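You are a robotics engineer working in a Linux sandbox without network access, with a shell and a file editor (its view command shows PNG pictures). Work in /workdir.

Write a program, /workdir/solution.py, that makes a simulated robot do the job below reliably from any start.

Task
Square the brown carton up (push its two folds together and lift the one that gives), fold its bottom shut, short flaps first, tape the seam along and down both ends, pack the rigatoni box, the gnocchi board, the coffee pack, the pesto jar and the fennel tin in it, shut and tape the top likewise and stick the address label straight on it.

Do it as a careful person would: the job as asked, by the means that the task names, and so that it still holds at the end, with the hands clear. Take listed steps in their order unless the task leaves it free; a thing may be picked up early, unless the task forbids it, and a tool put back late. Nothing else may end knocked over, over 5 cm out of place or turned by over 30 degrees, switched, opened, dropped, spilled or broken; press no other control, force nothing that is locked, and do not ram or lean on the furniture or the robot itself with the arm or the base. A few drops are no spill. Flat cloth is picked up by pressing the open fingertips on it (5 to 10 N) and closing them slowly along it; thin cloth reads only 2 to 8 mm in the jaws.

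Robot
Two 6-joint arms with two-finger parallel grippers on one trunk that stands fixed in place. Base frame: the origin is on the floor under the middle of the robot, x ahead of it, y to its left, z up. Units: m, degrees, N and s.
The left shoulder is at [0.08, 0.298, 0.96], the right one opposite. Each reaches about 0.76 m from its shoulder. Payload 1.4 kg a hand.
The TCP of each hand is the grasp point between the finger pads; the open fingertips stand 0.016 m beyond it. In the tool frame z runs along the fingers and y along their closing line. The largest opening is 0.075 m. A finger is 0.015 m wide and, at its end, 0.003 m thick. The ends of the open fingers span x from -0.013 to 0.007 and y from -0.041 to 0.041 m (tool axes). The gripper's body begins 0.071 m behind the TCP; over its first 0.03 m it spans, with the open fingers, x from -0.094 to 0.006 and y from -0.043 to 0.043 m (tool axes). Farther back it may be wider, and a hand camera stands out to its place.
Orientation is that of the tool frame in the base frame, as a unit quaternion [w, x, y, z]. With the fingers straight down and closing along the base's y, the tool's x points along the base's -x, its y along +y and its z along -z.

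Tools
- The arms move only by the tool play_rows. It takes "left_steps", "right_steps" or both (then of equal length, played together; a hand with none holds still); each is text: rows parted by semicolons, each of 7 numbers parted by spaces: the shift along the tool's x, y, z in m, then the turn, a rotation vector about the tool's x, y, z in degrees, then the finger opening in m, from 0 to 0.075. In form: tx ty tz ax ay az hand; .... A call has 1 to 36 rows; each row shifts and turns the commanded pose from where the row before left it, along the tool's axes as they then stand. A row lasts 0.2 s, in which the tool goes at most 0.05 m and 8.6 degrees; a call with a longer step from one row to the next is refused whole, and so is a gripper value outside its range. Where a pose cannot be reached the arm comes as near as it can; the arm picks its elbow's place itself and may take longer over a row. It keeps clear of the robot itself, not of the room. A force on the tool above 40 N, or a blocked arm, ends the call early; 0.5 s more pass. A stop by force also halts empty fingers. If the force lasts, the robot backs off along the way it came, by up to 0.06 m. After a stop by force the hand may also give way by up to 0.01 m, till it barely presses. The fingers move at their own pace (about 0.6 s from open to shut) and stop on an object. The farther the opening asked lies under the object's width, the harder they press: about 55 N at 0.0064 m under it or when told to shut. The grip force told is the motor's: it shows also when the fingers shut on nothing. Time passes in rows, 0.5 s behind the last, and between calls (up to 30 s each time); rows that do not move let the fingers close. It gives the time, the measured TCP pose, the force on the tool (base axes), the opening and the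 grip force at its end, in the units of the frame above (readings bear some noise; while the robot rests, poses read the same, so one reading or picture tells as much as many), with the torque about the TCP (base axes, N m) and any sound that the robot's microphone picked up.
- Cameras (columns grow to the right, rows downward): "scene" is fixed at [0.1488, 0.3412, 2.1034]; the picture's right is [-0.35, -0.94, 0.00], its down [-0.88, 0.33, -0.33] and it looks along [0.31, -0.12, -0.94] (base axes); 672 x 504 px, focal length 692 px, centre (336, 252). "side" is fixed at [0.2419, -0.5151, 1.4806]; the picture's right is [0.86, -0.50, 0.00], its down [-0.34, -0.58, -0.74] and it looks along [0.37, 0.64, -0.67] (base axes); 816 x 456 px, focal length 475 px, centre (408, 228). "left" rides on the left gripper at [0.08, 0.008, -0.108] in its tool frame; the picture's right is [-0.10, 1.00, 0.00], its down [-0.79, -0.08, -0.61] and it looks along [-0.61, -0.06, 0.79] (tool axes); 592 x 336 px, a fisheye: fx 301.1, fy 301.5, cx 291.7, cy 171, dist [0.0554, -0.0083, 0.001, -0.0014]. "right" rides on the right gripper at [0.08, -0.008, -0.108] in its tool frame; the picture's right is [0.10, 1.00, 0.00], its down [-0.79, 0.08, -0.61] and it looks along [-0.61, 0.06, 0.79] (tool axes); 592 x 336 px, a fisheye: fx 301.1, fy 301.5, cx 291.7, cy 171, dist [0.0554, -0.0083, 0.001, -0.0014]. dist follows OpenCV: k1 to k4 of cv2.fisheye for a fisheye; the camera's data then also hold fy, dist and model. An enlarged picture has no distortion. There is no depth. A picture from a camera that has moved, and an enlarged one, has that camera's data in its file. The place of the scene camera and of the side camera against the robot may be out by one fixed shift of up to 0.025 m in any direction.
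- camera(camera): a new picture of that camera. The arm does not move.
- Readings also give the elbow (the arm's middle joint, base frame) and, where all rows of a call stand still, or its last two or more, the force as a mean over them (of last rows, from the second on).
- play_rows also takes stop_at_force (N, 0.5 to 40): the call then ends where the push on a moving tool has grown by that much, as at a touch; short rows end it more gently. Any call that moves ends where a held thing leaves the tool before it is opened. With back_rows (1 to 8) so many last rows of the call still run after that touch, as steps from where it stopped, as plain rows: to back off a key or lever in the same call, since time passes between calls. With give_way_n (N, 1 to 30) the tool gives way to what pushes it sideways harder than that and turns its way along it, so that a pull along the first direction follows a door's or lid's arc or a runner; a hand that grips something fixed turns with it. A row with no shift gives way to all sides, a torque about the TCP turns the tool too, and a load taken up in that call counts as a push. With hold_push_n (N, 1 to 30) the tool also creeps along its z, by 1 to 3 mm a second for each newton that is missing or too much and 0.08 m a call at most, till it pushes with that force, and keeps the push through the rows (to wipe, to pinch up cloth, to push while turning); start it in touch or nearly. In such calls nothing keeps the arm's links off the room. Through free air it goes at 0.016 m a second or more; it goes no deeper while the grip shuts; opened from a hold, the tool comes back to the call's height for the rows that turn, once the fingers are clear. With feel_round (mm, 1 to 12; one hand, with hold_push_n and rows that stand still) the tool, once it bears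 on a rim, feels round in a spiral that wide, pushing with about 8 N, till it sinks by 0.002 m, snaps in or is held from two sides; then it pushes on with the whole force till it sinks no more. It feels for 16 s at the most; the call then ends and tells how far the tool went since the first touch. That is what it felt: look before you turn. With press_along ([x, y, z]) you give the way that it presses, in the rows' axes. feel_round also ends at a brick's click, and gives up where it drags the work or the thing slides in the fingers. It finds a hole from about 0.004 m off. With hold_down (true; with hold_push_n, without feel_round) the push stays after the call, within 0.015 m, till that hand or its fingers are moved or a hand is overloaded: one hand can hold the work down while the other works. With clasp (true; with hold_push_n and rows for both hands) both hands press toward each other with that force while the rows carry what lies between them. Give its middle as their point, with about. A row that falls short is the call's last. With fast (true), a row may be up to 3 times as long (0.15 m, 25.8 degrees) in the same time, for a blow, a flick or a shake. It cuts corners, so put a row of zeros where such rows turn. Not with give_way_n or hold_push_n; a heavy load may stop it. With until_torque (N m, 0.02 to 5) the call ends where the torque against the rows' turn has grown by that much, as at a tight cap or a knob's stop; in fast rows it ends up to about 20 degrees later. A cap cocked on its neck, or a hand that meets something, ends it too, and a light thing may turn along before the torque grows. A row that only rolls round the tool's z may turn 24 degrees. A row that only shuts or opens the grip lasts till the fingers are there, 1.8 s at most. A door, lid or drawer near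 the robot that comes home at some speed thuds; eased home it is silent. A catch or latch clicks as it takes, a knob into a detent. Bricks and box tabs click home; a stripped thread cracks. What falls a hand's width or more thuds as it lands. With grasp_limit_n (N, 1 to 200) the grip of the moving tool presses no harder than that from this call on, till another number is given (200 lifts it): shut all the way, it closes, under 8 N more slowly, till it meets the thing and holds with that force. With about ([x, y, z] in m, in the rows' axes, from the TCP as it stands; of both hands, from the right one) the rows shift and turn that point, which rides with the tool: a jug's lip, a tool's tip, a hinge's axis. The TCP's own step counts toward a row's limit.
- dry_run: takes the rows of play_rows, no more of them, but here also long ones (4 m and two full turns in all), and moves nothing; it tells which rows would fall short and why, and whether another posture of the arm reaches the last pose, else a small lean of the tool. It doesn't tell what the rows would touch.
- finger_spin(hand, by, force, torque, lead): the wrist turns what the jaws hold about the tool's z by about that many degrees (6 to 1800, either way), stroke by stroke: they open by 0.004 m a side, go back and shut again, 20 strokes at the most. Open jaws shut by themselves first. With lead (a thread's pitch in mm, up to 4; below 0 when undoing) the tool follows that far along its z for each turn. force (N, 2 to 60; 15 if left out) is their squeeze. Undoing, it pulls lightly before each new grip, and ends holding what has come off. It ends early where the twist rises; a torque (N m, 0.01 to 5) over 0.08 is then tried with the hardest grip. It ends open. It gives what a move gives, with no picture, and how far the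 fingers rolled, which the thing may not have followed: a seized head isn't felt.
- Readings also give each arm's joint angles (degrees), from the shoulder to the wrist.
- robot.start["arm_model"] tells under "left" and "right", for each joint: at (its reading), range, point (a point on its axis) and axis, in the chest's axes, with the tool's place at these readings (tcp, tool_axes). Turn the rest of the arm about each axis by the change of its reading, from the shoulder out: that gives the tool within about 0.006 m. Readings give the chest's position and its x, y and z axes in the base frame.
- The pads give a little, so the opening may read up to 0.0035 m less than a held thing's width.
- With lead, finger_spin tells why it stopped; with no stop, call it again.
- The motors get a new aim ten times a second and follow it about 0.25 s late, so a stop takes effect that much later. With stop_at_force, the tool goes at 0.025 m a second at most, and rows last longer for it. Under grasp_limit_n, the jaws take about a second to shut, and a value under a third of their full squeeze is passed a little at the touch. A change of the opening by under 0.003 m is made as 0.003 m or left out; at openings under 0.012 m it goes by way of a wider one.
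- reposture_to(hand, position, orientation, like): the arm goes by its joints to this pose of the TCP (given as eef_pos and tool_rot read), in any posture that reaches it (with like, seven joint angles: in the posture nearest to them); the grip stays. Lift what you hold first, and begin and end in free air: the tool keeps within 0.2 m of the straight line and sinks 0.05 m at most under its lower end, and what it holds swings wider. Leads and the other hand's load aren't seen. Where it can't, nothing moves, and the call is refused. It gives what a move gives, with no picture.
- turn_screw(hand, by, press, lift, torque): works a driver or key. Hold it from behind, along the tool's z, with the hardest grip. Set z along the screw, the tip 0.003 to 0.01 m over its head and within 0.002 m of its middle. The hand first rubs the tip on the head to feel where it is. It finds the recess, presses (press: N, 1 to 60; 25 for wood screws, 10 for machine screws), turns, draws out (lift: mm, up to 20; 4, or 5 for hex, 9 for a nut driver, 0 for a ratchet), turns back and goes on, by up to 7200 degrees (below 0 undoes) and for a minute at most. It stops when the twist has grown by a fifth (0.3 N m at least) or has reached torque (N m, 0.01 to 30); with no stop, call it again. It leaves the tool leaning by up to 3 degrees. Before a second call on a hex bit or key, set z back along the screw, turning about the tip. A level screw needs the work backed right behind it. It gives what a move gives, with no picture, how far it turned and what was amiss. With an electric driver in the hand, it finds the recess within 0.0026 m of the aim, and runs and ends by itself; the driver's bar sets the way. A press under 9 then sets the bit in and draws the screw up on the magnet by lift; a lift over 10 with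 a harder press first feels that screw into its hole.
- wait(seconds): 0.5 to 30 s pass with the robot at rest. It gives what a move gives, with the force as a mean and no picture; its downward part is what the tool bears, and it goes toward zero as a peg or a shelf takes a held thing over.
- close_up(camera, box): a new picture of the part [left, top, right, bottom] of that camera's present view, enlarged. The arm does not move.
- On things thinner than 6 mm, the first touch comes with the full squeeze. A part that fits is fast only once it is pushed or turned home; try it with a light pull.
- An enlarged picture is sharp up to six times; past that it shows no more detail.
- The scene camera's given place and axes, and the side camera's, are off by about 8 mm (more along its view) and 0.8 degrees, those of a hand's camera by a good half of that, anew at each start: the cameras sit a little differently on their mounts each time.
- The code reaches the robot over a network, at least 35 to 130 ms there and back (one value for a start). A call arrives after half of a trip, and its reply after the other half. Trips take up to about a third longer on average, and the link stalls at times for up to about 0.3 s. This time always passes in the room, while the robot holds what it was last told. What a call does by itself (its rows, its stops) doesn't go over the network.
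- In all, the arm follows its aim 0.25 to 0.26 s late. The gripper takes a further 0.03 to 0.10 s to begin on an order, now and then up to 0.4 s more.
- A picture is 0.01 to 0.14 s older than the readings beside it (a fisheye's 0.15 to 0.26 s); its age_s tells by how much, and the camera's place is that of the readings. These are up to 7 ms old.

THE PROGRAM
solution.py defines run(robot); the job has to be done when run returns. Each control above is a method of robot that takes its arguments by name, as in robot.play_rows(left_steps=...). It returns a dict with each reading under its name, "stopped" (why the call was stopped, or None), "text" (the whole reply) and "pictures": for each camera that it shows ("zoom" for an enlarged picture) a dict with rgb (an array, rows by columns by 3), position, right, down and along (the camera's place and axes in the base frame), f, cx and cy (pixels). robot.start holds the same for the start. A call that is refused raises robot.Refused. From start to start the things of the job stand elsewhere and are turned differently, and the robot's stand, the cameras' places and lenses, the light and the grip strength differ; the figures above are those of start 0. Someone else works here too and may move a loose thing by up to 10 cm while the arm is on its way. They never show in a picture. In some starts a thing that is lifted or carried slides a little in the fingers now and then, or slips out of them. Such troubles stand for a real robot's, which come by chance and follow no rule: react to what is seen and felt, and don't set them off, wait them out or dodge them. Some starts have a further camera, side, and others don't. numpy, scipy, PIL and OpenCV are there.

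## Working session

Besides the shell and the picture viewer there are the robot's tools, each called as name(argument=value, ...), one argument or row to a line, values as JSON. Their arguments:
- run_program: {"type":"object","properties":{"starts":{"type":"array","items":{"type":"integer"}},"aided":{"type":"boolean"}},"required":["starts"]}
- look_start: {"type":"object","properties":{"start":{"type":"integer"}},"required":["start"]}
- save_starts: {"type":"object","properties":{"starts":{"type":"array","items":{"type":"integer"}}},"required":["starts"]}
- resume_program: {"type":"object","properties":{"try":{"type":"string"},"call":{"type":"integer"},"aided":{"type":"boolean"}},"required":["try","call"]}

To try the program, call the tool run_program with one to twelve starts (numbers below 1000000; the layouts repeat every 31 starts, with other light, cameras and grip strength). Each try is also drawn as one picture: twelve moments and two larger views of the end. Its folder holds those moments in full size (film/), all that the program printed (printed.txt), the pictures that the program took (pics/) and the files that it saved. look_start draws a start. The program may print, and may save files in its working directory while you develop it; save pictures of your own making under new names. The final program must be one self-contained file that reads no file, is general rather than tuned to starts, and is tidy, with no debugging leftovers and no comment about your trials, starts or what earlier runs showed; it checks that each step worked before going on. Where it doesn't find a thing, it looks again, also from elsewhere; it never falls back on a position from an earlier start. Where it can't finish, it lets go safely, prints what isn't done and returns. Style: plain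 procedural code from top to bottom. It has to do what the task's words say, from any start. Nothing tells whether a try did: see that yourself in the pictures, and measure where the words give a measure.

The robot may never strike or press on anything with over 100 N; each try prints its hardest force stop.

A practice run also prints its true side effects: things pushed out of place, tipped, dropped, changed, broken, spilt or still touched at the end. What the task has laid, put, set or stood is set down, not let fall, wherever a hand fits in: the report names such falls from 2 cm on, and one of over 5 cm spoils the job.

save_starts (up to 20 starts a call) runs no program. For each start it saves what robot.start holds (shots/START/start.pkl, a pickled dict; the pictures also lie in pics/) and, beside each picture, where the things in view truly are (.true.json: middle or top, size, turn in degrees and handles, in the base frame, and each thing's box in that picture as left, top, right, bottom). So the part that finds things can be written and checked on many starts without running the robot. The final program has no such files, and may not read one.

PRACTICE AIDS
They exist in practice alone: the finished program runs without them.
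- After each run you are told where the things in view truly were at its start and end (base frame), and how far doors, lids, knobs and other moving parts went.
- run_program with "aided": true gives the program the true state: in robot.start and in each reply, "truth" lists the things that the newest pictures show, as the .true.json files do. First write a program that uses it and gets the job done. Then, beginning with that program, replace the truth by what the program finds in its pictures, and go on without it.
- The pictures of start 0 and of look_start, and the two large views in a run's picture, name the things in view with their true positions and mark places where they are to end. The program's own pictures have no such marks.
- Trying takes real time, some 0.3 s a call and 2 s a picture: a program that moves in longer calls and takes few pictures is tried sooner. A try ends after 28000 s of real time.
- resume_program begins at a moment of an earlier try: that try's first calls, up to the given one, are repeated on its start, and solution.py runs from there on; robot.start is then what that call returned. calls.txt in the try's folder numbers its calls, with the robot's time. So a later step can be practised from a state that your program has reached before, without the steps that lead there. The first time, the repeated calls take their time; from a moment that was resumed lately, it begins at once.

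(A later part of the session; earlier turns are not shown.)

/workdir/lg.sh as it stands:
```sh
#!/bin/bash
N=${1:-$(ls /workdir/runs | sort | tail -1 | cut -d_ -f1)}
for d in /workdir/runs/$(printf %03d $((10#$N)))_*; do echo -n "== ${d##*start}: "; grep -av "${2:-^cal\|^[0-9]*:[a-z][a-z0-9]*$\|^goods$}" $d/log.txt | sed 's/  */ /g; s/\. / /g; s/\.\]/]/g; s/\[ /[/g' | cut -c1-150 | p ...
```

run_program(
  starts=[0,3,5,7,9,14,22,28],
  aided=true,
)

```text
start 0: the program ran to its end; ended at 198 s after 120 calls; force stops 0; side effects: none; picture: runs/055_start0/film.png
truly, at the start (base frame, m): brown carton middle [0.51, 0.055, 0.742], turned -90.0 degrees; rigatoni box middle [0.392, 0.335, 0.761], turned -127.0 degrees; brown carton inside top [0.46, 0.055, 0.828], turned -90.0 degrees; gnocchi board middle [0.677, 0.38, 0.748], turned -179.0 degrees; coffee pack middle [0.508, 0.471, 0.76], turned 57.0 degrees; pesto jar middle [0.547, 0.235, 0.766], turned -143.0 degrees; fennel tin middle [0.698, 0.462, 0.76], turned 166.0 degrees; address label middle [0.735, -0.2, 0.815], turned -90.0 degrees; brown carton front bottom flap middle [0.411, 0.055, 0.742], turned to 0.0 degrees (shut 90.0, open 0.0); brown carton back bottom flap middle [0.411, -0.115, 0.752], turned to 0.0 degrees (shut 90.0, open 0.0); brown carton left bottom flap middle [0.415, 0.09, 0.749], turned to 0.0 degrees (shut 90.0, open 0.0); brown carton right bottom flap middle [0.415, -0.15, 0.745], turned to -0.0 degrees (shut 90.0, open 0.0); brown carton back wall middle [0.51, -0.115, 0.752], turned to 178.0 degrees (shut 90.0, open 0.0); brown carton left wall middle [0.51, 0.09, 0.749], turned to 2.0 degrees (shut 90.0, open 0.0); brown carton right wall middle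 [0.51, -0.15, 0.745], turned to 2.0 degrees (shut 90.0, open 0.0); brown carton front top flap middle [0.609, 0.055, 0.742], turned to 0.0 degrees (shut 90.0, open 0.0)
truly, at the end (base frame, m): brown carton middle [0.508, 0.042, 0.742], turned -92.0 degrees; rigatoni box middle [0.392, 0.335, 0.761], turned -127.0 degrees; brown carton inside top [0.459, 0.044, 0.828], turned -92.0 degrees; gnocchi board middle [0.677, 0.38, 0.748], turned -179.0 degrees; coffee pack middle [0.508, 0.471, 0.76], turned 57.0 degrees; pesto jar middle [0.545, 0.24, 0.766], turned -145.0 degrees; fennel tin middle [0.698, 0.462, 0.76], turned 166.0 degrees; address label middle [0.735, -0.2, 0.815], turned -90.0 degrees; brown carton right bottom flap middle [0.405, -0.159, 0.745], turned to 0.2 degrees (shut 90.0, open 0.0); brown carton back bottom flap middle [0.402, -0.124, 0.752], turned to -0.0 degrees (shut 90.0, open 0.0); brown carton left bottom flap middle [0.415, 0.081, 0.749], turned to 0.1 degrees (shut 90.0, open 0.0); brown carton front bottom flap middle [0.41, 0.046, 0.742], turned to 0.2 degrees (shut 90.0, open 0.0); brown carton right wall middle [0.5, -0.163, 0.745], turned to 2.0 degrees (shut 90.0, open 0.0); brown carton back wall middle [0.501, -0.128, 0.752], turned to 178.0 degrees (shut 90.0, open 0.0)
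truly, parts that move: brown carton front bottom flap turns from 90 (shut) to 0 (open) degrees: 0 at the start, 0 to 0.2 on the way, 0.2 at the end; brown carton back bottom flap turns from 90 (shut) to 0 (open) degrees: 0 at the start, -0.1 to 0.1 on the way, -0 at the end; brown carton left bottom flap turns from 90 (shut) to 0 (open) degrees: 0 at the start, 0 to 0.1 on the way, 0.1 at the end; brown carton right bottom flap turns from 90 (shut) to 0 (open) degrees: -0 at the start, -0 to 0.2 on the way, 0.2 at the end; brown carton back wall turns from 90 (shut) to 0 (open) degrees: 178 at the start, 178 to 178 on the way, 178 at the end; brown carton left wall turns from 90 (shut) to 0 (open) degrees: 2 at the start, 2 to 2 on the way, 2 at the end; brown carton right wall turns from 90 (shut) to 0 (open) degrees: 2 at the start, 2 to 2 on the way, 2 at the end; brown carton front top flap turns from 90 (shut) to 0 (open) degrees: 0 at the start, 0 to 0 on the way, 0 at the end
Stopped: stopped in row 19 (left hand): the arm was blocked (hand on something outside); the commanded pose is now the measured one
Stopped: stopped in row 19 (right hand): the arm was blocked (hand on something outside); the commanded pose is now the measured one
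Stopped: stopped in row 20 (right hand): the arm was blocked (hand on something outside); the commanded pose is now the measured one
Stopped: stopped in row 20 (right hand): the arm was blocked (hand on something outside); the commanded pose is now the measured one
Not done (the folds do not give): squaring the carton up, standing it bottom up, folding the bottom, taping the bottom, turning it over, packing, folding the top, taping the top, sticking the label on.

start 3: the program ran to its end; ended at 195 s after 120 calls; force stops 0; side effects: none; picture: runs/055_start3/film.png
truly, at the start (base frame, m): rigatoni box middle [0.389, 0.36, 0.761], turned 102.0 degrees; brown carton inside top [0.446, -0.006, 0.828], turned -100.0 degrees; gnocchi board middle [0.657, 0.364, 0.748], turned 31.0 degrees; coffee pack middle [0.524, 0.454, 0.76], turned -57.0 degrees; pesto jar middle [0.6, 0.185, 0.766], turned -52.0 degrees; fennel tin middle [0.737, 0.151, 0.76], turned 175.0 degrees; address label middle [0.764, -0.175, 0.815], turned -126.0 degrees; brown carton back bottom flap middle [0.369, -0.165, 0.752], turned to 0.0 degrees (shut 90.0, open 0.0); brown carton front bottom flap middle [0.398, 0.002, 0.742], turned to 0.0 degrees (shut 90.0, open 0.0); brown carton left bottom flap middle [0.408, 0.036, 0.749], turned to 0.0 degrees (shut 90.0, open 0.0); brown carton right bottom flap middle [0.367, -0.201, 0.745], turned to -0.0 degrees (shut 90.0, open 0.0); brown carton back wall middle [0.467, -0.182, 0.752], turned to 178.0 degrees (shut 90.0, open 0.0); brown carton left wall middle [0.501, 0.02, 0.749], turned to 2.0 degrees (shut 90.0, open 0.0); brown carton right wall middle [0.461, -0.217, 0.745], turned to 2.0 degrees (shut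 90.0, open 0.0); brown carton back top flap middle [0.564, -0.199, 0.752], turned to 0.0 degrees (shut 90.0, open 0.0); brown carton front top flap middle [0.593, -0.031, 0.742], turned to 0.0 degrees (shut 90.0, open 0.0)
truly, at the end (base frame, m): brown carton middle [0.5, 0.036, 0.742], turned -101.0 degrees; rigatoni box middle [0.389, 0.36, 0.761], turned 102.0 degrees; brown carton inside top [0.451, 0.046, 0.828], turned -101.0 degrees; gnocchi board middle [0.657, 0.364, 0.748], turned 31.0 degrees; coffee pack middle [0.524, 0.454, 0.76], turned -57.0 degrees; pesto jar middle [0.601, 0.187, 0.766], turned -52.0 degrees; fennel tin middle [0.737, 0.151, 0.76], turned 175.0 degrees; address label middle [0.764, -0.175, 0.815], turned -126.0 degrees; brown carton right bottom flap middle [0.366, -0.146, 0.745], turned to 0.1 degrees (shut 90.0, open 0.0); brown carton back bottom flap middle [0.369, -0.111, 0.752], turned to -0.0 degrees (shut 90.0, open 0.0); brown carton left bottom flap middle [0.413, 0.089, 0.748], turned to 0.3 degrees (shut 90.0, open 0.0); brown carton right wall middle [0.459, -0.165, 0.745], turned to 2.0 degrees (shut 90.0, open 0.0); brown carton front bottom flap middle [0.403, 0.056, 0.742], turned to 0.1 degrees (shut 90.0, open 0.0); brown carton back wall middle [0.466, -0.13, 0.752], turned to 178.0 degrees (shut 90.0, open 0.0)
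truly, parts that move: brown carton back bottom flap turns from 90 (shut) to 0 (open) degrees: 0 at the start, 0 to 0.3 on the way, -0 at the end; brown carton front bottom flap turns from 90 (shut) to 0 (open) degrees: 0 at the start, 0 to 0.3 on the way, 0.1 at the end; brown carton left bottom flap turns from 90 (shut) to 0 (open) degrees: 0 at the start, 0 to 0.3 on the way, 0.3 at the end; brown carton right bottom flap turns from 90 (shut) to 0 (open) degrees: -0 at the start, -0 to 0.3 on the way, 0.1 at the end; brown carton back wall turns from 90 (shut) to 0 (open) degrees: 178 at the start, 178 to 178 on the way, 178 at the end; brown carton left wall turns from 90 (shut) to 0 (open) degrees: 2 at the start, 2 to 2 on the way, 2 at the end; brown carton right wall turns from 90 (shut) to 0 (open) degrees: 2 at the start, 2 to 2 on the way, 2 at the end; brown carton back top flap turns from 90 (shut) to 0 (open) degrees: 0 at the start, 0 to 0.4 on the way, 0.4 at the end
Stopped: stopped in row 18 (left hand): the arm was blocked (hand on something outside); the commanded pose is now the measured one
Stopped: stopped in row 19 (left hand): the arm was blocked (hand on something outside); the commanded pose is now the measured one
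Stopped: stopped in row 18 (right hand): the arm was blocked (hand on something outside); the commanded pose is now the measured one
Stopped: stopped in row 20 (left hand): the arm was blocked (hand on something outside); the commanded pose is now the measured one
Not done (the folds do not give): squaring the carton up, standing it bottom up, folding the bottom, taping the bottom, turning it over, packing, folding the top, taping the top, sticking the label on.

start 5: the program ran to its end; ended at 197 s after 117 calls; force stops 0; side effects: none; picture: runs/055_start5/film.png
truly, at the start (base frame, m): brown carton middle [0.411, -0.04, 0.742], turned -81.0 degrees; rigatoni box middle [0.316, 0.289, 0.761], turned 110.0 degrees; brown carton inside top [0.362, -0.048, 0.828], turned -81.0 degrees; gnocchi board middle [0.551, 0.234, 0.748], turned 78.0 degrees; coffee pack middle [0.479, 0.403, 0.76], turned 135.0 degrees; pesto jar middle [0.35, 0.148, 0.766], turned -111.0 degrees; fennel tin middle [0.453, 0.223, 0.76], turned -18.0 degrees; address label middle [0.717, -0.269, 0.815], turned -60.0 degrees; brown carton front bottom flap middle [0.313, -0.055, 0.742], turned to 0.0 degrees (shut 90.0, open 0.0); brown carton left bottom flap middle [0.312, -0.02, 0.749], turned to 0.0 degrees (shut 90.0, open 0.0); brown carton back bottom flap middle [0.339, -0.223, 0.752], turned to 0.0 degrees (shut 90.0, open 0.0); brown carton left wall middle [0.405, -0.005, 0.749], turned to 2.0 degrees (shut 90.0, open 0.0); brown carton back wall middle [0.437, -0.208, 0.752], turned to 178.0 degrees (shut 90.0, open 0.0); brown carton front top flap middle [0.508, -0.025, 0.742], turned to 0.0 degrees (shut 90.0, open 0.0); brown carton left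 top flap middle [0.499, 0.009, 0.749], turned to 0.0 degrees (shut 90.0, open 0.0); brown carton back top flap middle [0.534, -0.193, 0.752], turned to 0.0 degrees (shut 90.0, open 0.0)
truly, at the end (base frame, m): brown carton middle [0.383, 0.058, 0.742], turned -78.0 degrees; rigatoni box middle [0.312, 0.299, 0.761], turned 105.0 degrees; brown carton inside top [0.335, 0.048, 0.829], turned -78.0 degrees; gnocchi board middle [0.551, 0.234, 0.748], turned 78.0 degrees; coffee pack middle [0.479, 0.403, 0.76], turned 135.0 degrees; pesto jar middle [0.31, 0.2, 0.765], turned -110.0 degrees; fennel tin middle [0.453, 0.223, 0.76], turned -18.0 degrees; address label middle [0.717, -0.269, 0.815], turned -60.0 degrees; brown carton right bottom flap middle [0.333, -0.162, 0.745], turned to 0.3 degrees (shut 90.0, open 0.0); brown carton back bottom flap middle [0.322, -0.129, 0.752], turned to -0.2 degrees (shut 90.0, open 0.0); brown carton left bottom flap middle [0.283, 0.073, 0.749], turned to -0.2 degrees (shut 90.0, open 0.0); brown carton front bottom flap middle [0.287, 0.037, 0.742], turned to -0.0 degrees (shut 90.0, open 0.0); brown carton left wall middle [0.376, 0.092, 0.749], turned to 2.0 degrees (shut 90.0, open 0.0); red tape gun middle [0.389, -0.466, 0.769], turned 10.0 degrees; brown carton back wall middle [0.419, -0.108, 0.752], turned to 178.0 degrees (shut 90.0, open 0.0); brown carton left top flap middle [0.469, 0.112, 0.748], turned to 0.2 degrees (shut 90.0, open 0.0)
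truly, parts that move: brown carton front bottom flap turns from 90 (shut) to 0 (open) degrees: 0 at the start, 0 to 0.4 on the way, -0 at the end; brown carton left bottom flap turns from 90 (shut) to 0 (open) degrees: 0 at the start, -0.6 to 0 on the way, -0.2 at the end; brown carton back bottom flap turns from 90 (shut) to 0 (open) degrees: 0 at the start, -0.3 to 0.1 on the way, -0.2 at the end; brown carton left wall turns from 90 (shut) to 0 (open) degrees: 2 at the start, 2 to 3.6 on the way, 2 at the end; brown carton back wall turns from 90 (shut) to 0 (open) degrees: 178 at the start, 176.4 to 178 on the way, 178 at the end; brown carton front top flap turns from 90 (shut) to 0 (open) degrees: 0 at the start, 0 to 0.3 on the way, 0.2 at the end; brown carton left top flap turns from 90 (shut) to 0 (open) degrees: 0 at the start, 0 to 0.2 on the way, 0.2 at the end; brown carton back top flap turns from 90 (shut) to 0 (open) degrees: 0 at the start, 0 to 0.2 on the way, 0.2 at the end
Stopped: stopped in row 5 (right hand): the arm was blocked (hand on something outside); the commanded pose is now the measured one
Stopped: stopped in row 19 (right hand): the arm was blocked (hand on something outside); the commanded pose is now the measured one
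Stopped: stopped in row 18 (right hand): the arm was blocked (hand on something outside); the commanded pose is now the measured one
Not done (the folds do not give): squaring the carton up, standing it bottom up, folding the bottom, taping the bottom, turning it over, packing, folding the top, taping the top, sticking the label on.

start 7: the program ran to its end; ended at 206 s after 120 calls; force stops 0; side effects: none; picture: runs/055_start7/film.png
truly, at the start (base frame, m): rigatoni box middle [0.367, 0.136, 0.761], turned -170.0 degrees; brown carton inside top [0.372, -0.113, 0.828], turned -101.0 degrees; gnocchi board middle [0.416, 0.263, 0.748], turned 7.0 degrees; coffee pack middle [0.626, -0.042, 0.76], turned -127.0 degrees; pesto jar middle [0.566, 0.331, 0.766], turned -179.0 degrees; fennel tin middle [0.57, 0.213, 0.76], turned 171.0 degrees; address label middle [0.676, -0.366, 0.815], turned -107.0 degrees; brown carton front bottom flap middle [0.324, -0.103, 0.742], turned to 0.0 degrees (shut 90.0, open 0.0); brown carton left bottom flap middle [0.335, -0.069, 0.749], turned to 0.0 degrees (shut 90.0, open 0.0); brown carton back bottom flap middle [0.291, -0.27, 0.752], turned to 0.0 degrees (shut 90.0, open 0.0); brown carton left wall middle [0.428, -0.088, 0.749], turned to 2.0 degrees (shut 90.0, open 0.0); brown carton right bottom flap middle [0.288, -0.305, 0.745], turned to -0.0 degrees (shut 90.0, open 0.0); brown carton back wall middle [0.388, -0.289, 0.752], turned to 178.0 degrees (shut 90.0, open 0.0); brown carton right wall middle [0.381, -0.324, 0.745], turned to 2.0 degrees (shut 90.0, open 0.0); brown carton front top flap middle [0.518, -0.141, 0.742], turned to 0.0 degrees (shut 90.0, open 0.0); brown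 carton left top flap middle [0.521, -0.106, 0.749], turned to 0.0 degrees (shut 90.0, open 0.0)
truly, at the end (base frame, m): brown carton middle [0.437, -0.034, 0.742], turned -101.0 degrees; rigatoni box middle [0.368, 0.14, 0.761], turned -173.0 degrees; brown carton inside top [0.389, -0.024, 0.828], turned -101.0 degrees; gnocchi board middle [0.416, 0.263, 0.748], turned 7.0 degrees; coffee pack middle [0.626, -0.042, 0.76], turned -127.0 degrees; pesto jar middle [0.566, 0.331, 0.766], turned -179.0 degrees; fennel tin middle [0.57, 0.213, 0.76], turned 171.0 degrees; address label middle [0.676, -0.366, 0.815], turned -107.0 degrees; brown carton right bottom flap middle [0.304, -0.216, 0.745], turned to 0.2 degrees (shut 90.0, open 0.0); brown carton back bottom flap middle [0.307, -0.181, 0.752], turned to 0.1 degrees (shut 90.0, open 0.0); brown carton right wall middle [0.397, -0.235, 0.745], turned to 2.0 degrees (shut 90.0, open 0.0); brown carton back wall middle [0.404, -0.201, 0.752], turned to 178.0 degrees (shut 90.0, open 0.0); brown carton right top flap middle [0.49, -0.254, 0.745], turned to 0.0 degrees (shut 90.0, open 0.0); brown carton front bottom flap middle [0.34, -0.015, 0.742], turned to 0.0 degrees (shut 90.0, open 0.0); brown carton left bottom flap middle [0.351, 0.019, 0.748], turned to 0.3 degrees (shut 90.0, open 0.0); brown carton back top flap middle [0.501, -0.22, 0.751], turned to 0.3 degrees (shut 90.0, open 0.0)
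truly, parts that move: brown carton front bottom flap turns from 90 (shut) to 0 (open) degrees: 0 at the start, 0 to 0 on the way, 0 at the end; brown carton left bottom flap turns from 90 (shut) to 0 (open) degrees: 0 at the start, 0 to 0.3 on the way, 0.3 at the end; brown carton back bottom flap turns from 90 (shut) to 0 (open) degrees: 0 at the start, 0 to 0.4 on the way, 0.1 at the end; brown carton left wall turns from 90 (shut) to 0 (open) degrees: 2 at the start, 2 to 2 on the way, 2 at the end; brown carton right bottom flap turns from 90 (shut) to 0 (open) degrees: -0 at the start, -0.1 to 0.2 on the way, 0.2 at the end; brown carton back wall turns from 90 (shut) to 0 (open) degrees: 178 at the start, 178 to 178 on the way, 178 at the end; brown carton right wall turns from 90 (shut) to 0 (open) degrees: 2 at the start, 2 to 2 on the way, 2 at the end; brown carton front top flap turns from 90 (shut) to 0 (open) degrees: 0 at the start, 0 to 0 on the way, 0 at the end
Stopped: stopped in row 18 (right hand): the arm was blocked (hand on something outside); the commanded pose is now the measured one
Stopped: stopped in row 18 (right hand): the arm was blocked (hand on something outside); the commanded pose is now the measured one
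Stopped: stopped in row 17 (right hand): the arm was blocked (hand on something outside); the commanded pose is now the measured one
Stopped: stopped in row 17 (right hand): the arm was blocked (hand on something outside); the commanded pose is now the measured one
Not done (the folds do not give): squaring the carton up, standing it bottom up, folding the bottom, taping the bottom, turning it over, packing, folding the top, taping the top, sticking the label on.

start 9: the program ran to its end; ended at 202 s after 120 calls; force stops 0; side effects: none; picture: runs/055_start9/film.png
truly, at the start (base frame, m): brown carton middle [0.41, -0.045, 0.742], turned -90.0 degrees; rigatoni box middle [0.591, 0.324, 0.761], turned 10.0 degrees; brown carton inside top [0.36, -0.045, 0.828], turned -90.0 degrees; gnocchi board middle [0.455, 0.44, 0.748], turned 12.0 degrees; coffee pack middle [0.386, 0.341, 0.76], turned -20.0 degrees; pesto jar middle [0.605, 0.144, 0.766], turned 67.0 degrees; fennel tin middle [0.623, 0.008, 0.76], turned -145.0 degrees; address label middle [0.635, -0.3, 0.815], turned -90.0 degrees; red tape gun middle [0.439, -0.466, 0.769], turned 10.0 degrees; brown carton right bottom flap middle [0.315, -0.25, 0.745], turned to -0.0 degrees (shut 90.0, open 0.0); brown carton back bottom flap middle [0.311, -0.215, 0.752], turned to 0.0 degrees (shut 90.0, open 0.0); brown carton left bottom flap middle [0.315, -0.01, 0.749], turned to 0.0 degrees (shut 90.0, open 0.0); brown carton right wall middle [0.41, -0.25, 0.745], turned to 2.0 degrees (shut 90.0, open 0.0); brown carton left wall middle [0.41, -0.01, 0.749], turned to 2.0 degrees (shut 90.0, open 0.0); brown carton back wall middle [0.41, -0.215, 0.752], turned to 178.0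 degrees (shut 90.0, open 0.0); brown carton front bottom flap middle [0.311, -0.045, 0.742], turned to 0.0 degrees (shut 90.0, open 0.0)
truly, at the end (base frame, m): brown carton middle [0.402, 0.017, 0.742], turned -88.0 degrees; rigatoni box middle [0.591, 0.324, 0.761], turned 10.0 degrees; brown carton inside top [0.353, 0.015, 0.828], turned -88.0 degrees; gnocchi board middle [0.455, 0.44, 0.748], turned 12.0 degrees; coffee pack middle [0.386, 0.341, 0.76], turned -20.0 degrees; pesto jar middle [0.605, 0.144, 0.766], turned 67.0 degrees; fennel tin middle [0.623, 0.008, 0.76], turned -145.0 degrees; address label middle [0.635, -0.3, 0.815], turned -90.0 degrees; brown carton back bottom flap middle [0.31, -0.156, 0.752], turned to 0.1 degrees (shut 90.0, open 0.0); brown carton right wall middle [0.41, -0.188, 0.745], turned to 2.0 degrees (shut 90.0, open 0.0); brown carton back wall middle [0.408, -0.153, 0.752], turned to 178.0 degrees (shut 90.0, open 0.0); brown carton left bottom flap middle [0.306, 0.049, 0.749], turned to 0.0 degrees (shut 90.0, open 0.0); brown carton front bottom flap middle [0.304, 0.014, 0.742], turned to 0.1 degrees (shut 90.0, open 0.0); red tape gun middle [0.439, -0.466, 0.769], turned 10.0 degrees; brown carton left wall middle [0.401, 0.052, 0.749], turned to 2.0 degrees (shut 90.0, open 0.0); brown carton back top flap middle [0.507, -0.149, 0.752], turned to 0.1 degrees (shut 90.0, open 0.0)
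truly, parts that move: brown carton right bottom flap turns from 90 (shut) to 0 (open) degrees: -0 at the start, -0 to 0.3 on the way, 0.1 at the end; brown carton back bottom flap turns from 90 (shut) to 0 (open) degrees: 0 at the start, 0 to 0.3 on the way, 0.1 at the end; brown carton left bottom flap turns from 90 (shut) to 0 (open) degrees: 0 at the start, 0 to 0.4 on the way, 0 at the end; brown carton right wall turns from 90 (shut) to 0 (open) degrees: 2 at the start, 2 to 2 on the way, 2 at the end; brown carton left wall turns from 90 (shut) to 0 (open) degrees: 2 at the start, 2 to 2 on the way, 2 at the end; brown carton back wall turns from 90 (shut) to 0 (open) degrees: 178 at the start, 178 to 178 on the way, 178 at the end; brown carton front bottom flap turns from 90 (shut) to 0 (open) degrees: 0 at the start, -0.1 to 0.2 on the way, 0.1 at the end; brown carton back top flap turns from 90 (shut) to 0 (open) degrees: 0 at the start, -0.1 to 0.1 on the way, 0.1 at the end
Stopped: stopped in row 18 (right hand): the arm was blocked (hand on something outside); the commanded pose is now the measured one
Stopped: stopped in row 18 (right hand): the arm was blocked (hand on something outside); the commanded pose is now the measured one
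Stopped: stopped in row 17 (right hand): the arm was blocked (hand on something outside); the commanded pose is now the measured one
Stopped: stopped in row 17 (right hand): the arm was blocked (hand on something outside); the commanded pose is now the measured one
Not done (the folds do not give): squaring the carton up, standing it bottom up, folding the bottom, taping the bottom, turning it over, packing, folding the top, taping the top, sticking the label on.

start 14: the program ran to its end; ended at 210 s after 120 calls; force stops 0; side effects: none; picture: runs/055_start14/film.png
truly, at the start (base frame, m): brown carton middle [0.474, 0.041, 0.742], turned -84.0 degrees; rigatoni box middle [0.462, 0.321, 0.761], turned -91.0 degrees; brown carton inside top [0.425, 0.036, 0.828], turned -84.0 degrees; gnocchi board middle [0.69, 0.194, 0.748], turned -21.0 degrees; coffee pack middle [0.657, 0.316, 0.76], turned -80.0 degrees; pesto jar middle [0.467, 0.461, 0.766], turned -75.0 degrees; fennel tin middle [0.559, 0.473, 0.76], turned 50.0 degrees; address label middle [0.818, -0.253, 0.815], turned -104.0 degrees; brown carton front bottom flap middle [0.376, 0.032, 0.742], turned to 0.0 degrees (shut 90.0, open 0.0); brown carton left bottom flap middle [0.376, 0.067, 0.749], turned to 0.0 degrees (shut 90.0, open 0.0); brown carton back bottom flap middle [0.392, -0.138, 0.752], turned to 0.0 degrees (shut 90.0, open 0.0); brown carton right bottom flap middle [0.4, -0.172, 0.745], turned to -0.0 degrees (shut 90.0, open 0.0); brown carton left wall middle [0.471, 0.076, 0.749], turned to 2.0 degrees (shut 90.0, open 0.0); brown carton back wall middle [0.491, -0.128, 0.752], turned to 178.0 degrees (shut 90.0, open 0.0); brown carton right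 wall middle [0.494, -0.163, 0.745], turned to 2.0 degrees (shut 90.0, open 0.0); brown carton left top flap middle [0.565, 0.085, 0.749], turned to 0.0 degrees (shut 90.0, open 0.0)
truly, at the end (base frame, m): brown carton middle [0.46, 0.089, 0.742], turned -84.0 degrees; rigatoni box middle [0.462, 0.321, 0.761], turned -91.0 degrees; brown carton inside top [0.411, 0.083, 0.828], turned -84.0 degrees; gnocchi board middle [0.69, 0.194, 0.748], turned -21.0 degrees; coffee pack middle [0.657, 0.316, 0.76], turned -80.0 degrees; pesto jar middle [0.467, 0.461, 0.766], turned -75.0 degrees; fennel tin middle [0.559, 0.473, 0.76], turned 50.0 degrees; address label middle [0.818, -0.253, 0.815], turned -104.0 degrees; brown carton left bottom flap middle [0.362, 0.113, 0.748], turned to 0.2 degrees (shut 90.0, open 0.0); brown carton right bottom flap middle [0.389, -0.126, 0.745], turned to 0.1 degrees (shut 90.0, open 0.0); brown carton back bottom flap middle [0.381, -0.091, 0.752], turned to -0.2 degrees (shut 90.0, open 0.0); brown carton front bottom flap middle [0.362, 0.078, 0.742], turned to 0.1 degrees (shut 90.0, open 0.0); brown carton left wall middle [0.457, 0.124, 0.749], turned to 2.0 degrees (shut 90.0, open 0.0); brown carton right wall middle [0.483, -0.115, 0.745], turned to 2.0 degrees (shut 90.0, open 0.0); brown carton back wall middle [0.479, -0.08, 0.752], turned to 178.0 degrees (shut 90.0, open 0.0)
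truly, parts that move: brown carton front bottom flap turns from 90 (shut) to 0 (open) degrees: 0 at the start, 0 to 0.2 on the way, 0.1 at the end; brown carton left bottom flap turns from 90 (shut) to 0 (open) degrees: 0 at the start, 0 to 0.2 on the way, 0.2 at the end; brown carton back bottom flap turns from 90 (shut) to 0 (open) degrees: 0 at the start, -0.2 to 0.3 on the way, -0.2 at the end; brown carton right bottom flap turns from 90 (shut) to 0 (open) degrees: -0 at the start, -0.1 to 0.2 on the way, 0.1 at the end; brown carton left wall turns from 90 (shut) to 0 (open) degrees: 2 at the start, 2 to 2 on the way, 2 at the end; brown carton back wall turns from 90 (shut) to 0 (open) degrees: 178 at the start, 178 to 178 on the way, 178 at the end; brown carton right wall turns from 90 (shut) to 0 (open) degrees: 2 at the start, 2 to 2 on the way, 2 at the end; brown carton left top flap turns from 90 (shut) to 0 (open) degrees: 0 at the start, 0 to 0.3 on the way, 0.3 at the end
Stopped: stopped in row 19 (right hand): the arm was blocked (hand on something outside); the commanded pose is now the measured one
Stopped: stopped in row 19 (right hand): the arm was blocked (hand on something outside); the commanded pose is now the measured one
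Stopped: stopped in row 20 (right hand): the arm was blocked (hand on something outside); the commanded pose is now the measured one
Stopped: stopped in row 19 (right hand): the arm was blocked (hand on something outside); the commanded pose is now the measured one
Not done (the folds do not give): squaring the carton up, standing it bottom up, folding the bottom, taping the bottom, turning it over, packing, folding the top, taping the top, sticking the label on.

start 22: the program ran to its end; ended at 200 s after 120 calls; force stops 0; side effects: none; picture: runs/055_start22/film.png
truly, at the start (base frame, m): brown carton middle [0.409, 0.064, 0.742], turned -70.0 degrees; rigatoni box middle [0.621, 0.21, 0.761], turned 69.0 degrees; brown carton inside top [0.362, 0.047, 0.828], turned -70.0 degrees; gnocchi board middle [0.446, 0.341, 0.748], turned -155.0 degrees; coffee pack middle [0.593, 0.39, 0.76], turned 7.0 degrees; pesto jar middle [0.301, 0.316, 0.766], turned 14.0 degrees; fennel tin middle [0.53, 0.247, 0.76], turned -178.0 degrees; address label middle [0.726, -0.185, 0.815], turned -124.0 degrees; red tape gun middle [0.439, -0.416, 0.769], turned 10.0 degrees; brown carton left wall middle [0.396, 0.097, 0.749], turned to 2.0 degrees (shut 90.0, open 0.0); brown carton left bottom flap middle [0.307, 0.064, 0.749], turned to 0.0 degrees (shut 90.0, open 0.0); brown carton left top flap middle [0.485, 0.13, 0.749], turned to 0.0 degrees (shut 90.0, open 0.0); brown carton right bottom flap middle [0.391, -0.161, 0.745], turned to -0.0 degrees (shut 90.0, open 0.0); brown carton front bottom flap middle [0.316, 0.03, 0.742], turned to 0.0 degrees (shut 90.0, open 0.0); brown carton back bottom flap middle [0.375, -0.129, 0.752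], turned to 0.0 degrees (shut 90.0, open 0.0); brown carton front top flap middle [0.501, 0.099, 0.742], turned to 0.0 degrees (shut 90.0, open 0.0)
truly, at the end (base frame, m): brown carton middle [0.379, 0.128, 0.742], turned -64.0 degrees; rigatoni box middle [0.621, 0.21, 0.761], turned 69.0 degrees; brown carton inside top [0.334, 0.106, 0.829], turned -64.0 degrees; gnocchi board middle [0.446, 0.341, 0.748], turned -155.0 degrees; coffee pack middle [0.593, 0.39, 0.76], turned 7.0 degrees; pesto jar middle [0.301, 0.316, 0.766], turned 14.0 degrees; fennel tin middle [0.53, 0.247, 0.76], turned -178.0 degrees; address label middle [0.726, -0.185, 0.815], turned -124.0 degrees; brown carton left bottom flap middle [0.278, 0.118, 0.748], turned to 0.3 degrees (shut 90.0, open 0.0); brown carton left wall middle [0.363, 0.159, 0.749], turned to 2.0 degrees (shut 90.0, open 0.0); brown carton front bottom flap middle [0.29, 0.085, 0.742], turned to -0.0 degrees (shut 90.0, open 0.0); brown carton right bottom flap middle [0.382, -0.098, 0.745], turned to 0.0 degrees (shut 90.0, open 0.0); brown carton back bottom flap middle [0.363, -0.068, 0.751], turned to 0.4 degrees (shut 90.0, open 0.0); brown carton left top flap middle [0.449, 0.2, 0.748], turned to 0.3 degrees (shut 90.0, open 0.0); red tape gun middle [0.439, -0.416, 0.769], turned 10.0 degrees; brown carton front top flap middle [0.468, 0.171, 0.742], turned to 0.0 degrees (shut 90.0, open 0.0)
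truly, parts that move: brown carton left wall turns from 90 (shut) to 0 (open) degrees: 2 at the start, 2 to 2 on the way, 2 at the end; brown carton left bottom flap turns from 90 (shut) to 0 (open) degrees: 0 at the start, 0 to 0.3 on the way, 0.3 at the end; brown carton left top flap turns from 90 (shut) to 0 (open) degrees: 0 at the start, 0 to 0.4 on the way, 0.3 at the end; brown carton right bottom flap turns from 90 (shut) to 0 (open) degrees: -0 at the start, -0 to 0.1 on the way, 0 at the end; brown carton front bottom flap turns from 90 (shut) to 0 (open) degrees: 0 at the start, 0 to 0.2 on the way, -0 at the end; brown carton back bottom flap turns from 90 (shut) to 0 (open) degrees: 0 at the start, 0 to 0.4 on the way, 0.4 at the end; brown carton front top flap turns from 90 (shut) to 0 (open) degrees: 0 at the start, 0 to 0.2 on the way, 0 at the end; brown carton back wall turns from 90 (shut) to 0 (open) degrees: 178 at the start, 178 to 178 on the way, 178 at the end
Stopped: stopped in row 19 (right hand): the arm was blocked (hand on something outside); the commanded pose is now the measured one
Stopped: stopped in row 19 (right hand): the arm was blocked; the commanded pose is now the measured one
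Stopped: stopped in row 20 (right hand): the arm was blocked; the commanded pose is now the measured one
Stopped: stopped in row 20 (right hand): the arm was blocked (hand on something outside); the commanded pose is now the measured one
Not done (the folds do not give): squaring the carton up, standing it bottom up, folding the bottom, taping the bottom, turning it over, packing, folding the top, taping the top, sticking the label on.

start 28: the program ran to its end; ended at 430 s after 215 calls; force stops 0; side effects: none; picture: runs/055_start28/film.png
truly, at the start (base frame, m): brown carton middle [0.377, 0.035, 0.742], turned -62.0 degrees; rigatoni box middle [0.656, 0.341, 0.761], turned 91.0 degrees; brown carton inside top [0.333, 0.012, 0.828], turned -62.0 degrees; gnocchi board middle [0.353, 0.26, 0.748], turned -65.0 degrees; coffee pack middle [0.578, 0.114, 0.76], turned -71.0 degrees; pesto jar middle [0.508, 0.337, 0.766], turned -14.0 degrees; fennel tin middle [0.504, 0.448, 0.76], turned -93.0 degrees; address label middle [0.725, -0.209, 0.815], turned -85.0 degrees; brown carton front bottom flap middle [0.289, -0.011, 0.742], turned to 0.0 degrees (shut 90.0, open 0.0); brown carton left bottom flap middle [0.276, 0.022, 0.749], turned to 0.0 degrees (shut 90.0, open 0.0); brown carton back bottom flap middle [0.368, -0.162, 0.752], turned to 0.0 degrees (shut 90.0, open 0.0); brown carton left wall middle [0.36, 0.066, 0.749], turned to 2.0 degrees (shut 90.0, open 0.0); brown carton right bottom flap middle [0.387, -0.191, 0.745], turned to -0.0 degrees (shut 90.0, open 0.0); brown carton back wall middle [0.455, -0.116, 0.752], turned to 178.0 degrees (shut 90.0, open 0.0); brown carton left top flap middle [0.445,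 0.11, 0.749], turned to 0.0 degrees (shut 90.0, open 0.0); brown carton right wall middle [0.472, -0.147, 0.745], turned to 2.0 degrees (shut 90.0, open 0.0)
truly, at the end (base frame, m): brown carton middle [0.282, -0.014, 0.881], turned -11.0 degrees; rigatoni box middle [0.656, 0.341, 0.761], turned 91.0 degrees; brown carton inside top [0.298, 0.071, 0.931], turned -11.0 degrees; gnocchi board middle [0.353, 0.26, 0.748], turned -65.0 degrees; coffee pack middle [0.586, 0.117, 0.76], turned -62.0 degrees; pesto jar middle [0.508, 0.337, 0.766], turned -14.0 degrees; fennel tin middle [0.504, 0.448, 0.76], turned -93.0 degrees; address label middle [0.725, -0.209, 0.815], turned -85.0 degrees; brown carton left bottom flap middle [0.218, 0.088, 0.933], turned to 89.7 degrees (shut 90.0, open 0.0); brown carton back bottom flap middle [0.301, 0.115, 0.937], turned to 89.8 degrees (shut 90.0, open 0.0); brown carton back wall middle [0.309, 0.157, 0.881], turned to 88.2 degrees (shut 90.0, open 0.0); brown carton left wall middle [0.176, 0.095, 0.881], turned to 91.8 degrees (shut 90.0, open 0.0); brown carton front bottom flap middle [0.29, 0.028, 0.937], turned to 89.8 degrees (shut 90.0, open 0.0); brown carton left top flap middle [0.177, 0.095, 0.787], turned to 1.0 degrees (shut 90.0, open 0.0); brown carton back top flap middle [0.309, 0.157, 0.783], turned to 0.8 degrees (shut 90.0, open 0.0); brown carton right bottom flap middle [0.372, 0.055, 0.933], turned to 89.7 degrees (shut 90.0, open 0.0)
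truly, parts that move: brown carton front bottom flap turns from 90 (shut) to 0 (open) degrees: 0 at the start, 0 to 90.3 on the way, 89.8 at the end; brown carton left bottom flap turns from 90 (shut) to 0 (open) degrees: 0 at the start, 0 to 116.8 on the way, 89.7 at the end; brown carton back bottom flap turns from 90 (shut) to 0 (open) degrees: 0 at the start, 0 to 90.3 on the way, 89.8 at the end; brown carton left wall turns from 90 (shut) to 0 (open) degrees: 2 at the start, 2 to 135 on the way, 91.8 at the end; brown carton right bottom flap turns from 90 (shut) to 0 (open) degrees: -0 at the start, -0 to 118.5 on the way, 89.7 at the end; brown carton back wall turns from 90 (shut) to 0 (open) degrees: 178 at the start, 45 to 178 on the way, 88.2 at the end; brown carton left top flap turns from 90 (shut) to 0 (open) degrees: 0 at the start, 0 to 3.7 on the way, 1 at the end; brown carton right wall turns from 90 (shut) to 0 (open) degrees: 2 at the start, 2 to 135 on the way, 91.8 at the end
Stopped: the tape is not cut
Not done (the carton is not to be seen as it should stand): taping the bottom, turning it over, packing, folding the top, taping the top, sticking the label on.
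```

```bash
cd /workdir && ./lg.sh 55 | cut -c1-700; cat tr.sh; ./tr.sh 47 58 runs/055_start9 | cut -c1-210; ls runs/055_start9 | head -40
```

```text
== 0: gun 1.39 1.53; <s0 50 66s>; !! 54 stopped in row 19 (left hand): the arm was blocked (hand on something outside); the commanded pose is now the ; 55:STOP rw=2; PRINT 55 Stopped: stopped in row 19 (left hand): the arm was blocked (hand on something outside); the commanded pose is now the measured one; L66 51,-4/-1 s0.88 off [-2 -14] a2; !! 70 stopped in row 19 (right hand): the arm was blocked (hand on something outside); the commanded pose is now the; 71:STOP rw=2; PRINT 71 Stopped: stopped in row 19 (right hand): the arm was blocked (hand on something outside); the commanded pose is now the measured one; L82 50,-5/-1 g1 s0.88 off [-2 -16] a2; !! 86 stopped in row 20 (right hand): the 
== 14: gun 1.42 1.31; <s0 50 64s>; !! 54 stopped in row 19 (right hand): the arm was blocked (hand on something outside); the commanded pose is now the; 55:STOP rw=2; PRINT 55 Stopped: stopped in row 19 (right hand): the arm was blocked (hand on something outside); the commanded pose is now the measured one; L66 48,-5/5 s0.59 a2; !! 70 stopped in row 19 (right hand): the arm was blocked (hand on something outside); the commanded pose is now the; 71:STOP rw=2; PRINT 71 Stopped: stopped in row 19 (right hand): the arm was blocked (hand on something outside); the commanded pose is now the measured one; L82 47,-4/5 s0.59 a3; !! 86 stopped in row 20 (right hand): the arm was blocked (hand on some
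== 22: gun 1.47 1.46; <s0 50 60s>; !! 54 stopped in row 19 (right hand): the arm was blocked (hand on something outside); the commanded pose is now the; 55:STOP rw=2; PRINT 55 Stopped: stopped in row 19 (right hand): the arm was blocked (hand on something outside); the commanded pose is now the measured one; L66 43,-2/22 s0.98 a2; !! 70 stopped in row 19 (right hand): the arm was blocked; the commanded pose is now the measured one; 71:STOP rw=2; PRINT 71 Stopped: stopped in row 19 (right hand): the arm was blocked; the commanded pose is now the measured one; !! 74 heard: thud; L82 43,-1/23 g1 s0.99 a2; !! 86 stopped in row 20 (right hand): the arm was blocked; the commanded pose is now the m
== 28: gun 1.43 0.81; gun 1.61 1.50; <s0 52 73s>; L64 40,-3/28 s0.67 a18 rw=19; L76 41,-4/28 s0.70; <s1 76 135s>; L87 43,-5/1 s0.83 a84 rw=83; L99 42,-4/3 s0.88; <s2 99 175s>; L139 42,-4/-0 s0.80 [54 53]; <s3 139 253s>; L150 42,-12/51 s0.80 [56 53]; <turn0 150 274s>; gun 1.44 0.75; gun 1.58 1.39; handle 1.40 [-3 2] -1.0; edge 5; sunk 24; !! 182 heard: snap; far wall -50; PRINT 192 Stopped: the tape is not cut; PRINT 214 Not done (the carton is not to be seen as it should stand): taping the bottom, turning it over, packing, folding the top, taping the top, st; tape_seam locate locate; EASED right 71 swing_walls [0.48 -0.21 0.98] [3 62 14 107 58 -30] 23deg 0mm; EASED right 196 put_back [0.4 -0
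== 3: gun 1.42 1.60; <s0 50 62s>; !! 54 stopped in row 18 (left hand): the arm was blocked (hand on something outside); the commanded pose is now the ; 55:STOP rw=2; PRINT 55 Stopped: stopped in row 18 (left hand): the arm was blocked (hand on something outside); the commanded pose is now the measured one; L66 47,-8/-10 s0.80 a2; !! 70 stopped in row 19 (left hand): the arm was blocked (hand on something outside); the commanded pose is now the ; 71:STOP rw=2; PRINT 71 Stopped: stopped in row 19 (left hand): the arm was blocked (hand on something outside); the commanded pose is now the measured one; L82 47,-10/-11 s0.74 off [-4 -16] a2; !! 86 stopped in row 18 (right hand): the arm was blocke
== 5: gun 1.69 1.23; <s0 50 67s>; !! 55 stopped in row 5 (right hand): the arm was blocked (hand on something outside); the commanded pose is now the ; 56:STOP rw=2; PRINT 56 Stopped: stopped in row 5 (right hand): the arm was blocked (hand on something outside); the commanded pose is now the measured one; L67 41,-12/12 g1 s0.97 a2; !! 71 stopped in row 19 (right hand): the arm was blocked (hand on something outside); the commanded pose is now the; 72:STOP rw=2; PRINT 72 Stopped: stopped in row 19 (right hand): the arm was blocked (hand on something outside); the commanded pose is now the measured one; L83 41,-9/12 g1 s0.96 off [-2 25] a2; L95 39,-3/11 s0.89 off [-13 61] a2; !! 99 stopped in
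== 7: gun 1.41 1.47; <s0 50 69s>; !! 54 stopped in row 18 (right hand): the arm was blocked (hand on something outside); the commanded pose is now the; 55:STOP rw=2; PRINT 55 Stopped: stopped in row 18 (right hand): the arm was blocked (hand on something outside); the commanded pose is now the measured one; L66 39,-19/-12 g1 s0.87 off [6 16] a2; !! 70 stopped in row 18 (right hand): the arm was blocked (hand on something outside); the commanded pose is now the; 71:STOP rw=2; PRINT 71 Stopped: stopped in row 18 (right hand): the arm was blocked (hand on something outside); the commanded pose is now the measured one; L82 40,-17/-12 s0.88 off [3 18] a2; !! 86 stopped in row 17 (right hand): the
== 9: gun 1.41 1.57; <s0 50 68s>; !! 54 stopped in row 18 (right hand): the arm was blocked (hand on something outside); the commanded pose is now the; 55:STOP rw=2; PRINT 55 Stopped: stopped in row 18 (right hand): the arm was blocked (hand on something outside); the commanded pose is now the measured one; L66 40,-10/1 s0.88 off [-2 21] a2; !! 70 stopped in row 18 (right hand): the arm was blocked (hand on something outside); the commanded pose is now the; 71:STOP rw=2; PRINT 71 Stopped: stopped in row 18 (right hand): the arm was blocked (hand on something outside); the commanded pose is now the measured one; !! 74 heard: thud; L82 40,-9/1 s0.88 a2; !! 86 stopped in row 17 (right hand): th
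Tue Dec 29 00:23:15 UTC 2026
#!/bin/bash
# compact trace: tr.sh from to [rundir]
R=${3:-$(python3 -c "from util import *;print(last())")}
awk -v a=$1 -v b=$2 '/^[0-9]/{p=($1>=a && $1<=b)} p' $R/trace.txt | sed 's/ q \[.*//; s/{}//; s/ real=[0-9.]*//' | grep -v 'close_up\|camera' | cut -c1-170 | paste -sd' ' | sed 's/ \([0-9]* \(play_rows\|wait\|reposture_to\)\)/\n\1/g; s/play_rows//g; s/  */ /g; s/\. / /g; s/\.\]/]/g; s/\[ /[/g; s/ ff \[-\?0 -\?0 -\?0\]//g; s/!! None//g'
47 t=68.2 r cmd [0.176 -0.284 0.99 ] err [0 1 2] rot [-0 -0 0] F [1 2 3] w 0.0751
51 t=76.0 l cmd [0.406 0.086 0.841] err [-0 4 -1] rot [0 -1 -0] F [-6 3 -1] w 0.0000 r cmd [0.404 -0.35 0.843] err [2 -2 1] rot [0 -0 0] F [-6 1 -0] w 0.0000
52 t=77.8 l cmd [0.406 0.086 0.745] err [1 2 -0] rot [0 -0 -0] F [-2 1 2] w 0.0000 r cmd [0.404 -0.35 0.743] err [0 -0 3] rot [0 -0 0] F [0 0 1] w 0.0000
53 t=78.8 l cmd [0.406 0.084 0.741] err [-0 8 -4] rot [2 -0 -0] ff [0 0 -8] F [4 -0 5] w 0.0000
54 t=83.3 l cmd [0.406 0.082 0.741] err [-9 4 -2] rot [2 2 -1] ff [-0 -38 -10] F [2 0 0] w 0.0000 r cmd [0.404 -0.341 0.75 ] err [4 13 -1] rot [4 -1 1] ff [0 38 -1] F [-1 -3 -0] w 0.0000 !! stopped in row 18 (r
56 wait t=85.2 {'seconds': 1}
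57 t=86.6 l cmd [0.397 0.086 0.739] err [-1 -1 1] rot [-0 0 0] F [-1 3 2] w 0.0144
58 t=91.1 l cmd [0.399 0.105 1.012] err [1 2 -2] rot [-5 -6 1] F [7 -4 5] w 0.0152
calls.txt
film
film.png
loc_066.pkl
loc_082.pkl
loc_098.pkl
loc_114.pkl
log.txt
mark_s0.pkl
p054_STOP.pkl
p054_STOP.png
p070_STOP.pkl
p070_STOP.png
p086_STOP.pkl
p086_STOP.png
p102_STOP.pkl
p102_STOP.png
pics
printed.txt
solution.py
states.pkl
trace.txt
```

```bash
cd /workdir && diff <(sed -n '/^def at_left_fold/,/^def swing_walls/p' bak1/job.py) <(sed -n '/^def at_left_fold/,/^def roomy_base/p' job.py) | cut -c1-220; ./tr.sh 47 56 runs/054_start9 | cut -c1-210
```

```text
27c27
< def base_of(box, angle):
---
> def base_of(box):
29c29
<     return Box(middle_of(box) * vec(1, 1, 0) + TABLE * Z + 0.085 * cos(angle) * F @ Y, F)
---
>     return Box(middle_of(box) * vec(1, 1, 0) + TABLE * Z + 0.085 * cos(box.angle) * F @ Y, F)
33c33
<     return [(lying(on(base, 0, -0.085 * cos(angle), 0), heading(base.F), angle), angle) for angle in angles]
---
>     return [lying(on(base, 0, -0.085 * cos(angle), 0), heading(base.F), angle) for angle in angles]
46c46
<     arc = ((12, 0.85 * newtons), (20, 20), (35, 15), (50, 11), (62, 9), (75, 8))
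---
>     arc = ((12, 0.85 * newtons), (20, 0.6 * newtons), (35, 15), (50, 11), (62, 9), (75, 8))
50,52c50,54
<     play({"left": [at_left_fold(base, 35, push) for push in (5, 3, 1)] + [at_left_fold(base, 30, 0, 0.008, up) for up in (0.01, 0.12)],
<           "right": [at_right_fold(base, *at) for at in ((60, 5), (45, 3), (30, 1))] + [at_right_fold(base, 20, 0, off=0.01, up=up) for up in (0, 0.15)]},
<          step=0.02)
---
>     gave = np.linalg.norm(contact("right") - contact("right", S.cmd["right"])) < 0.03
>     back = ((60, 5), (45, 3), (30, 1), (20, 0, 0.006, 0.01)) if gave else ((35, 10), (15, 10), (2, 10), (2, 0, 0.006, 0.01))
>     play({"left": [at_left_fold(base, 35, push) for push in ((5, 3, 1) if gave else (10, 10, 10))] + [at_left_fold(base, 30, 0, 0.008, 0.01)],
>           "right": [at_right_fold(base, *at) for at in back]}, step=0.02)
>     play({h: [raised(S.cmd[h], 0.13)] for h in SIDE})
55c57
< def swing_walls(base, start):
---
> def roomy_base(base, start):
47 t=68.2 r cmd [0.176 -0.284 0.99 ] err [0 1 3] rot [-0 -0 0] F [0 2 1] w 0.0751
51 t=76.2 l cmd [0.405 0.087 0.841] err [0 4 -1] rot [0 -0 -0] F [-6 2 1] w 0.0000 r cmd [0.404 -0.349 0.843] err [2 -1 1] rot [-0 -0 0] F [-7 2 -0] w 0.0000
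52 t=78.1 l cmd [0.405 0.087 0.745] err [1 3 -0] rot [0 -0 -0] F [-4 1 1] w 0.0000 r cmd [0.404 -0.349 0.743] err [-0 -0 2] rot [0 0 0] F [-1 0 2] w 0.0000
53 t=79.1 l cmd [0.405 0.085 0.741] err [-1 7 -3] rot [1 -0 -0] ff [0 0 -8] F [-0 2 9] w 0.0000
54 t=82.7 l cmd [0.405 0.083 0.741] err [-2 -5 -0] rot [-1 1 -0] ff [-0 -30 -10] F [6 19 3] w 0.0000 r cmd [0.404 -0.34 0.75 ] err [-0 18 -1] rot [5 -0 -0] ff [0 30 -0] F [3 -22 -2] w 0.0000
55 t=84.4 l cmd [0.405 0.083 0.741] err [-2 -5 -0] rot [-1 1 -0] ff [-0 -30 -10] F [6 21 1] w 0.0000 r cmd [0.404 -0.339 0.764] err [-1 19 -1] rot [5 -0 0] ff [0 30 -2] F [-0 -22 -0] w 0.0000
56 t=89.3 l cmd [0.405 0.083 0.741] err [-3 2 -1] rot [1 1 -0] ff [-0 -6 -1] F [-4 8 -0] w 0.0000 r cmd [0.407 -0.221 0.897] err [-1 0 3] rot [0 0 1] ff [0 7 -4] F [2 -6 10] w 0.0000
```

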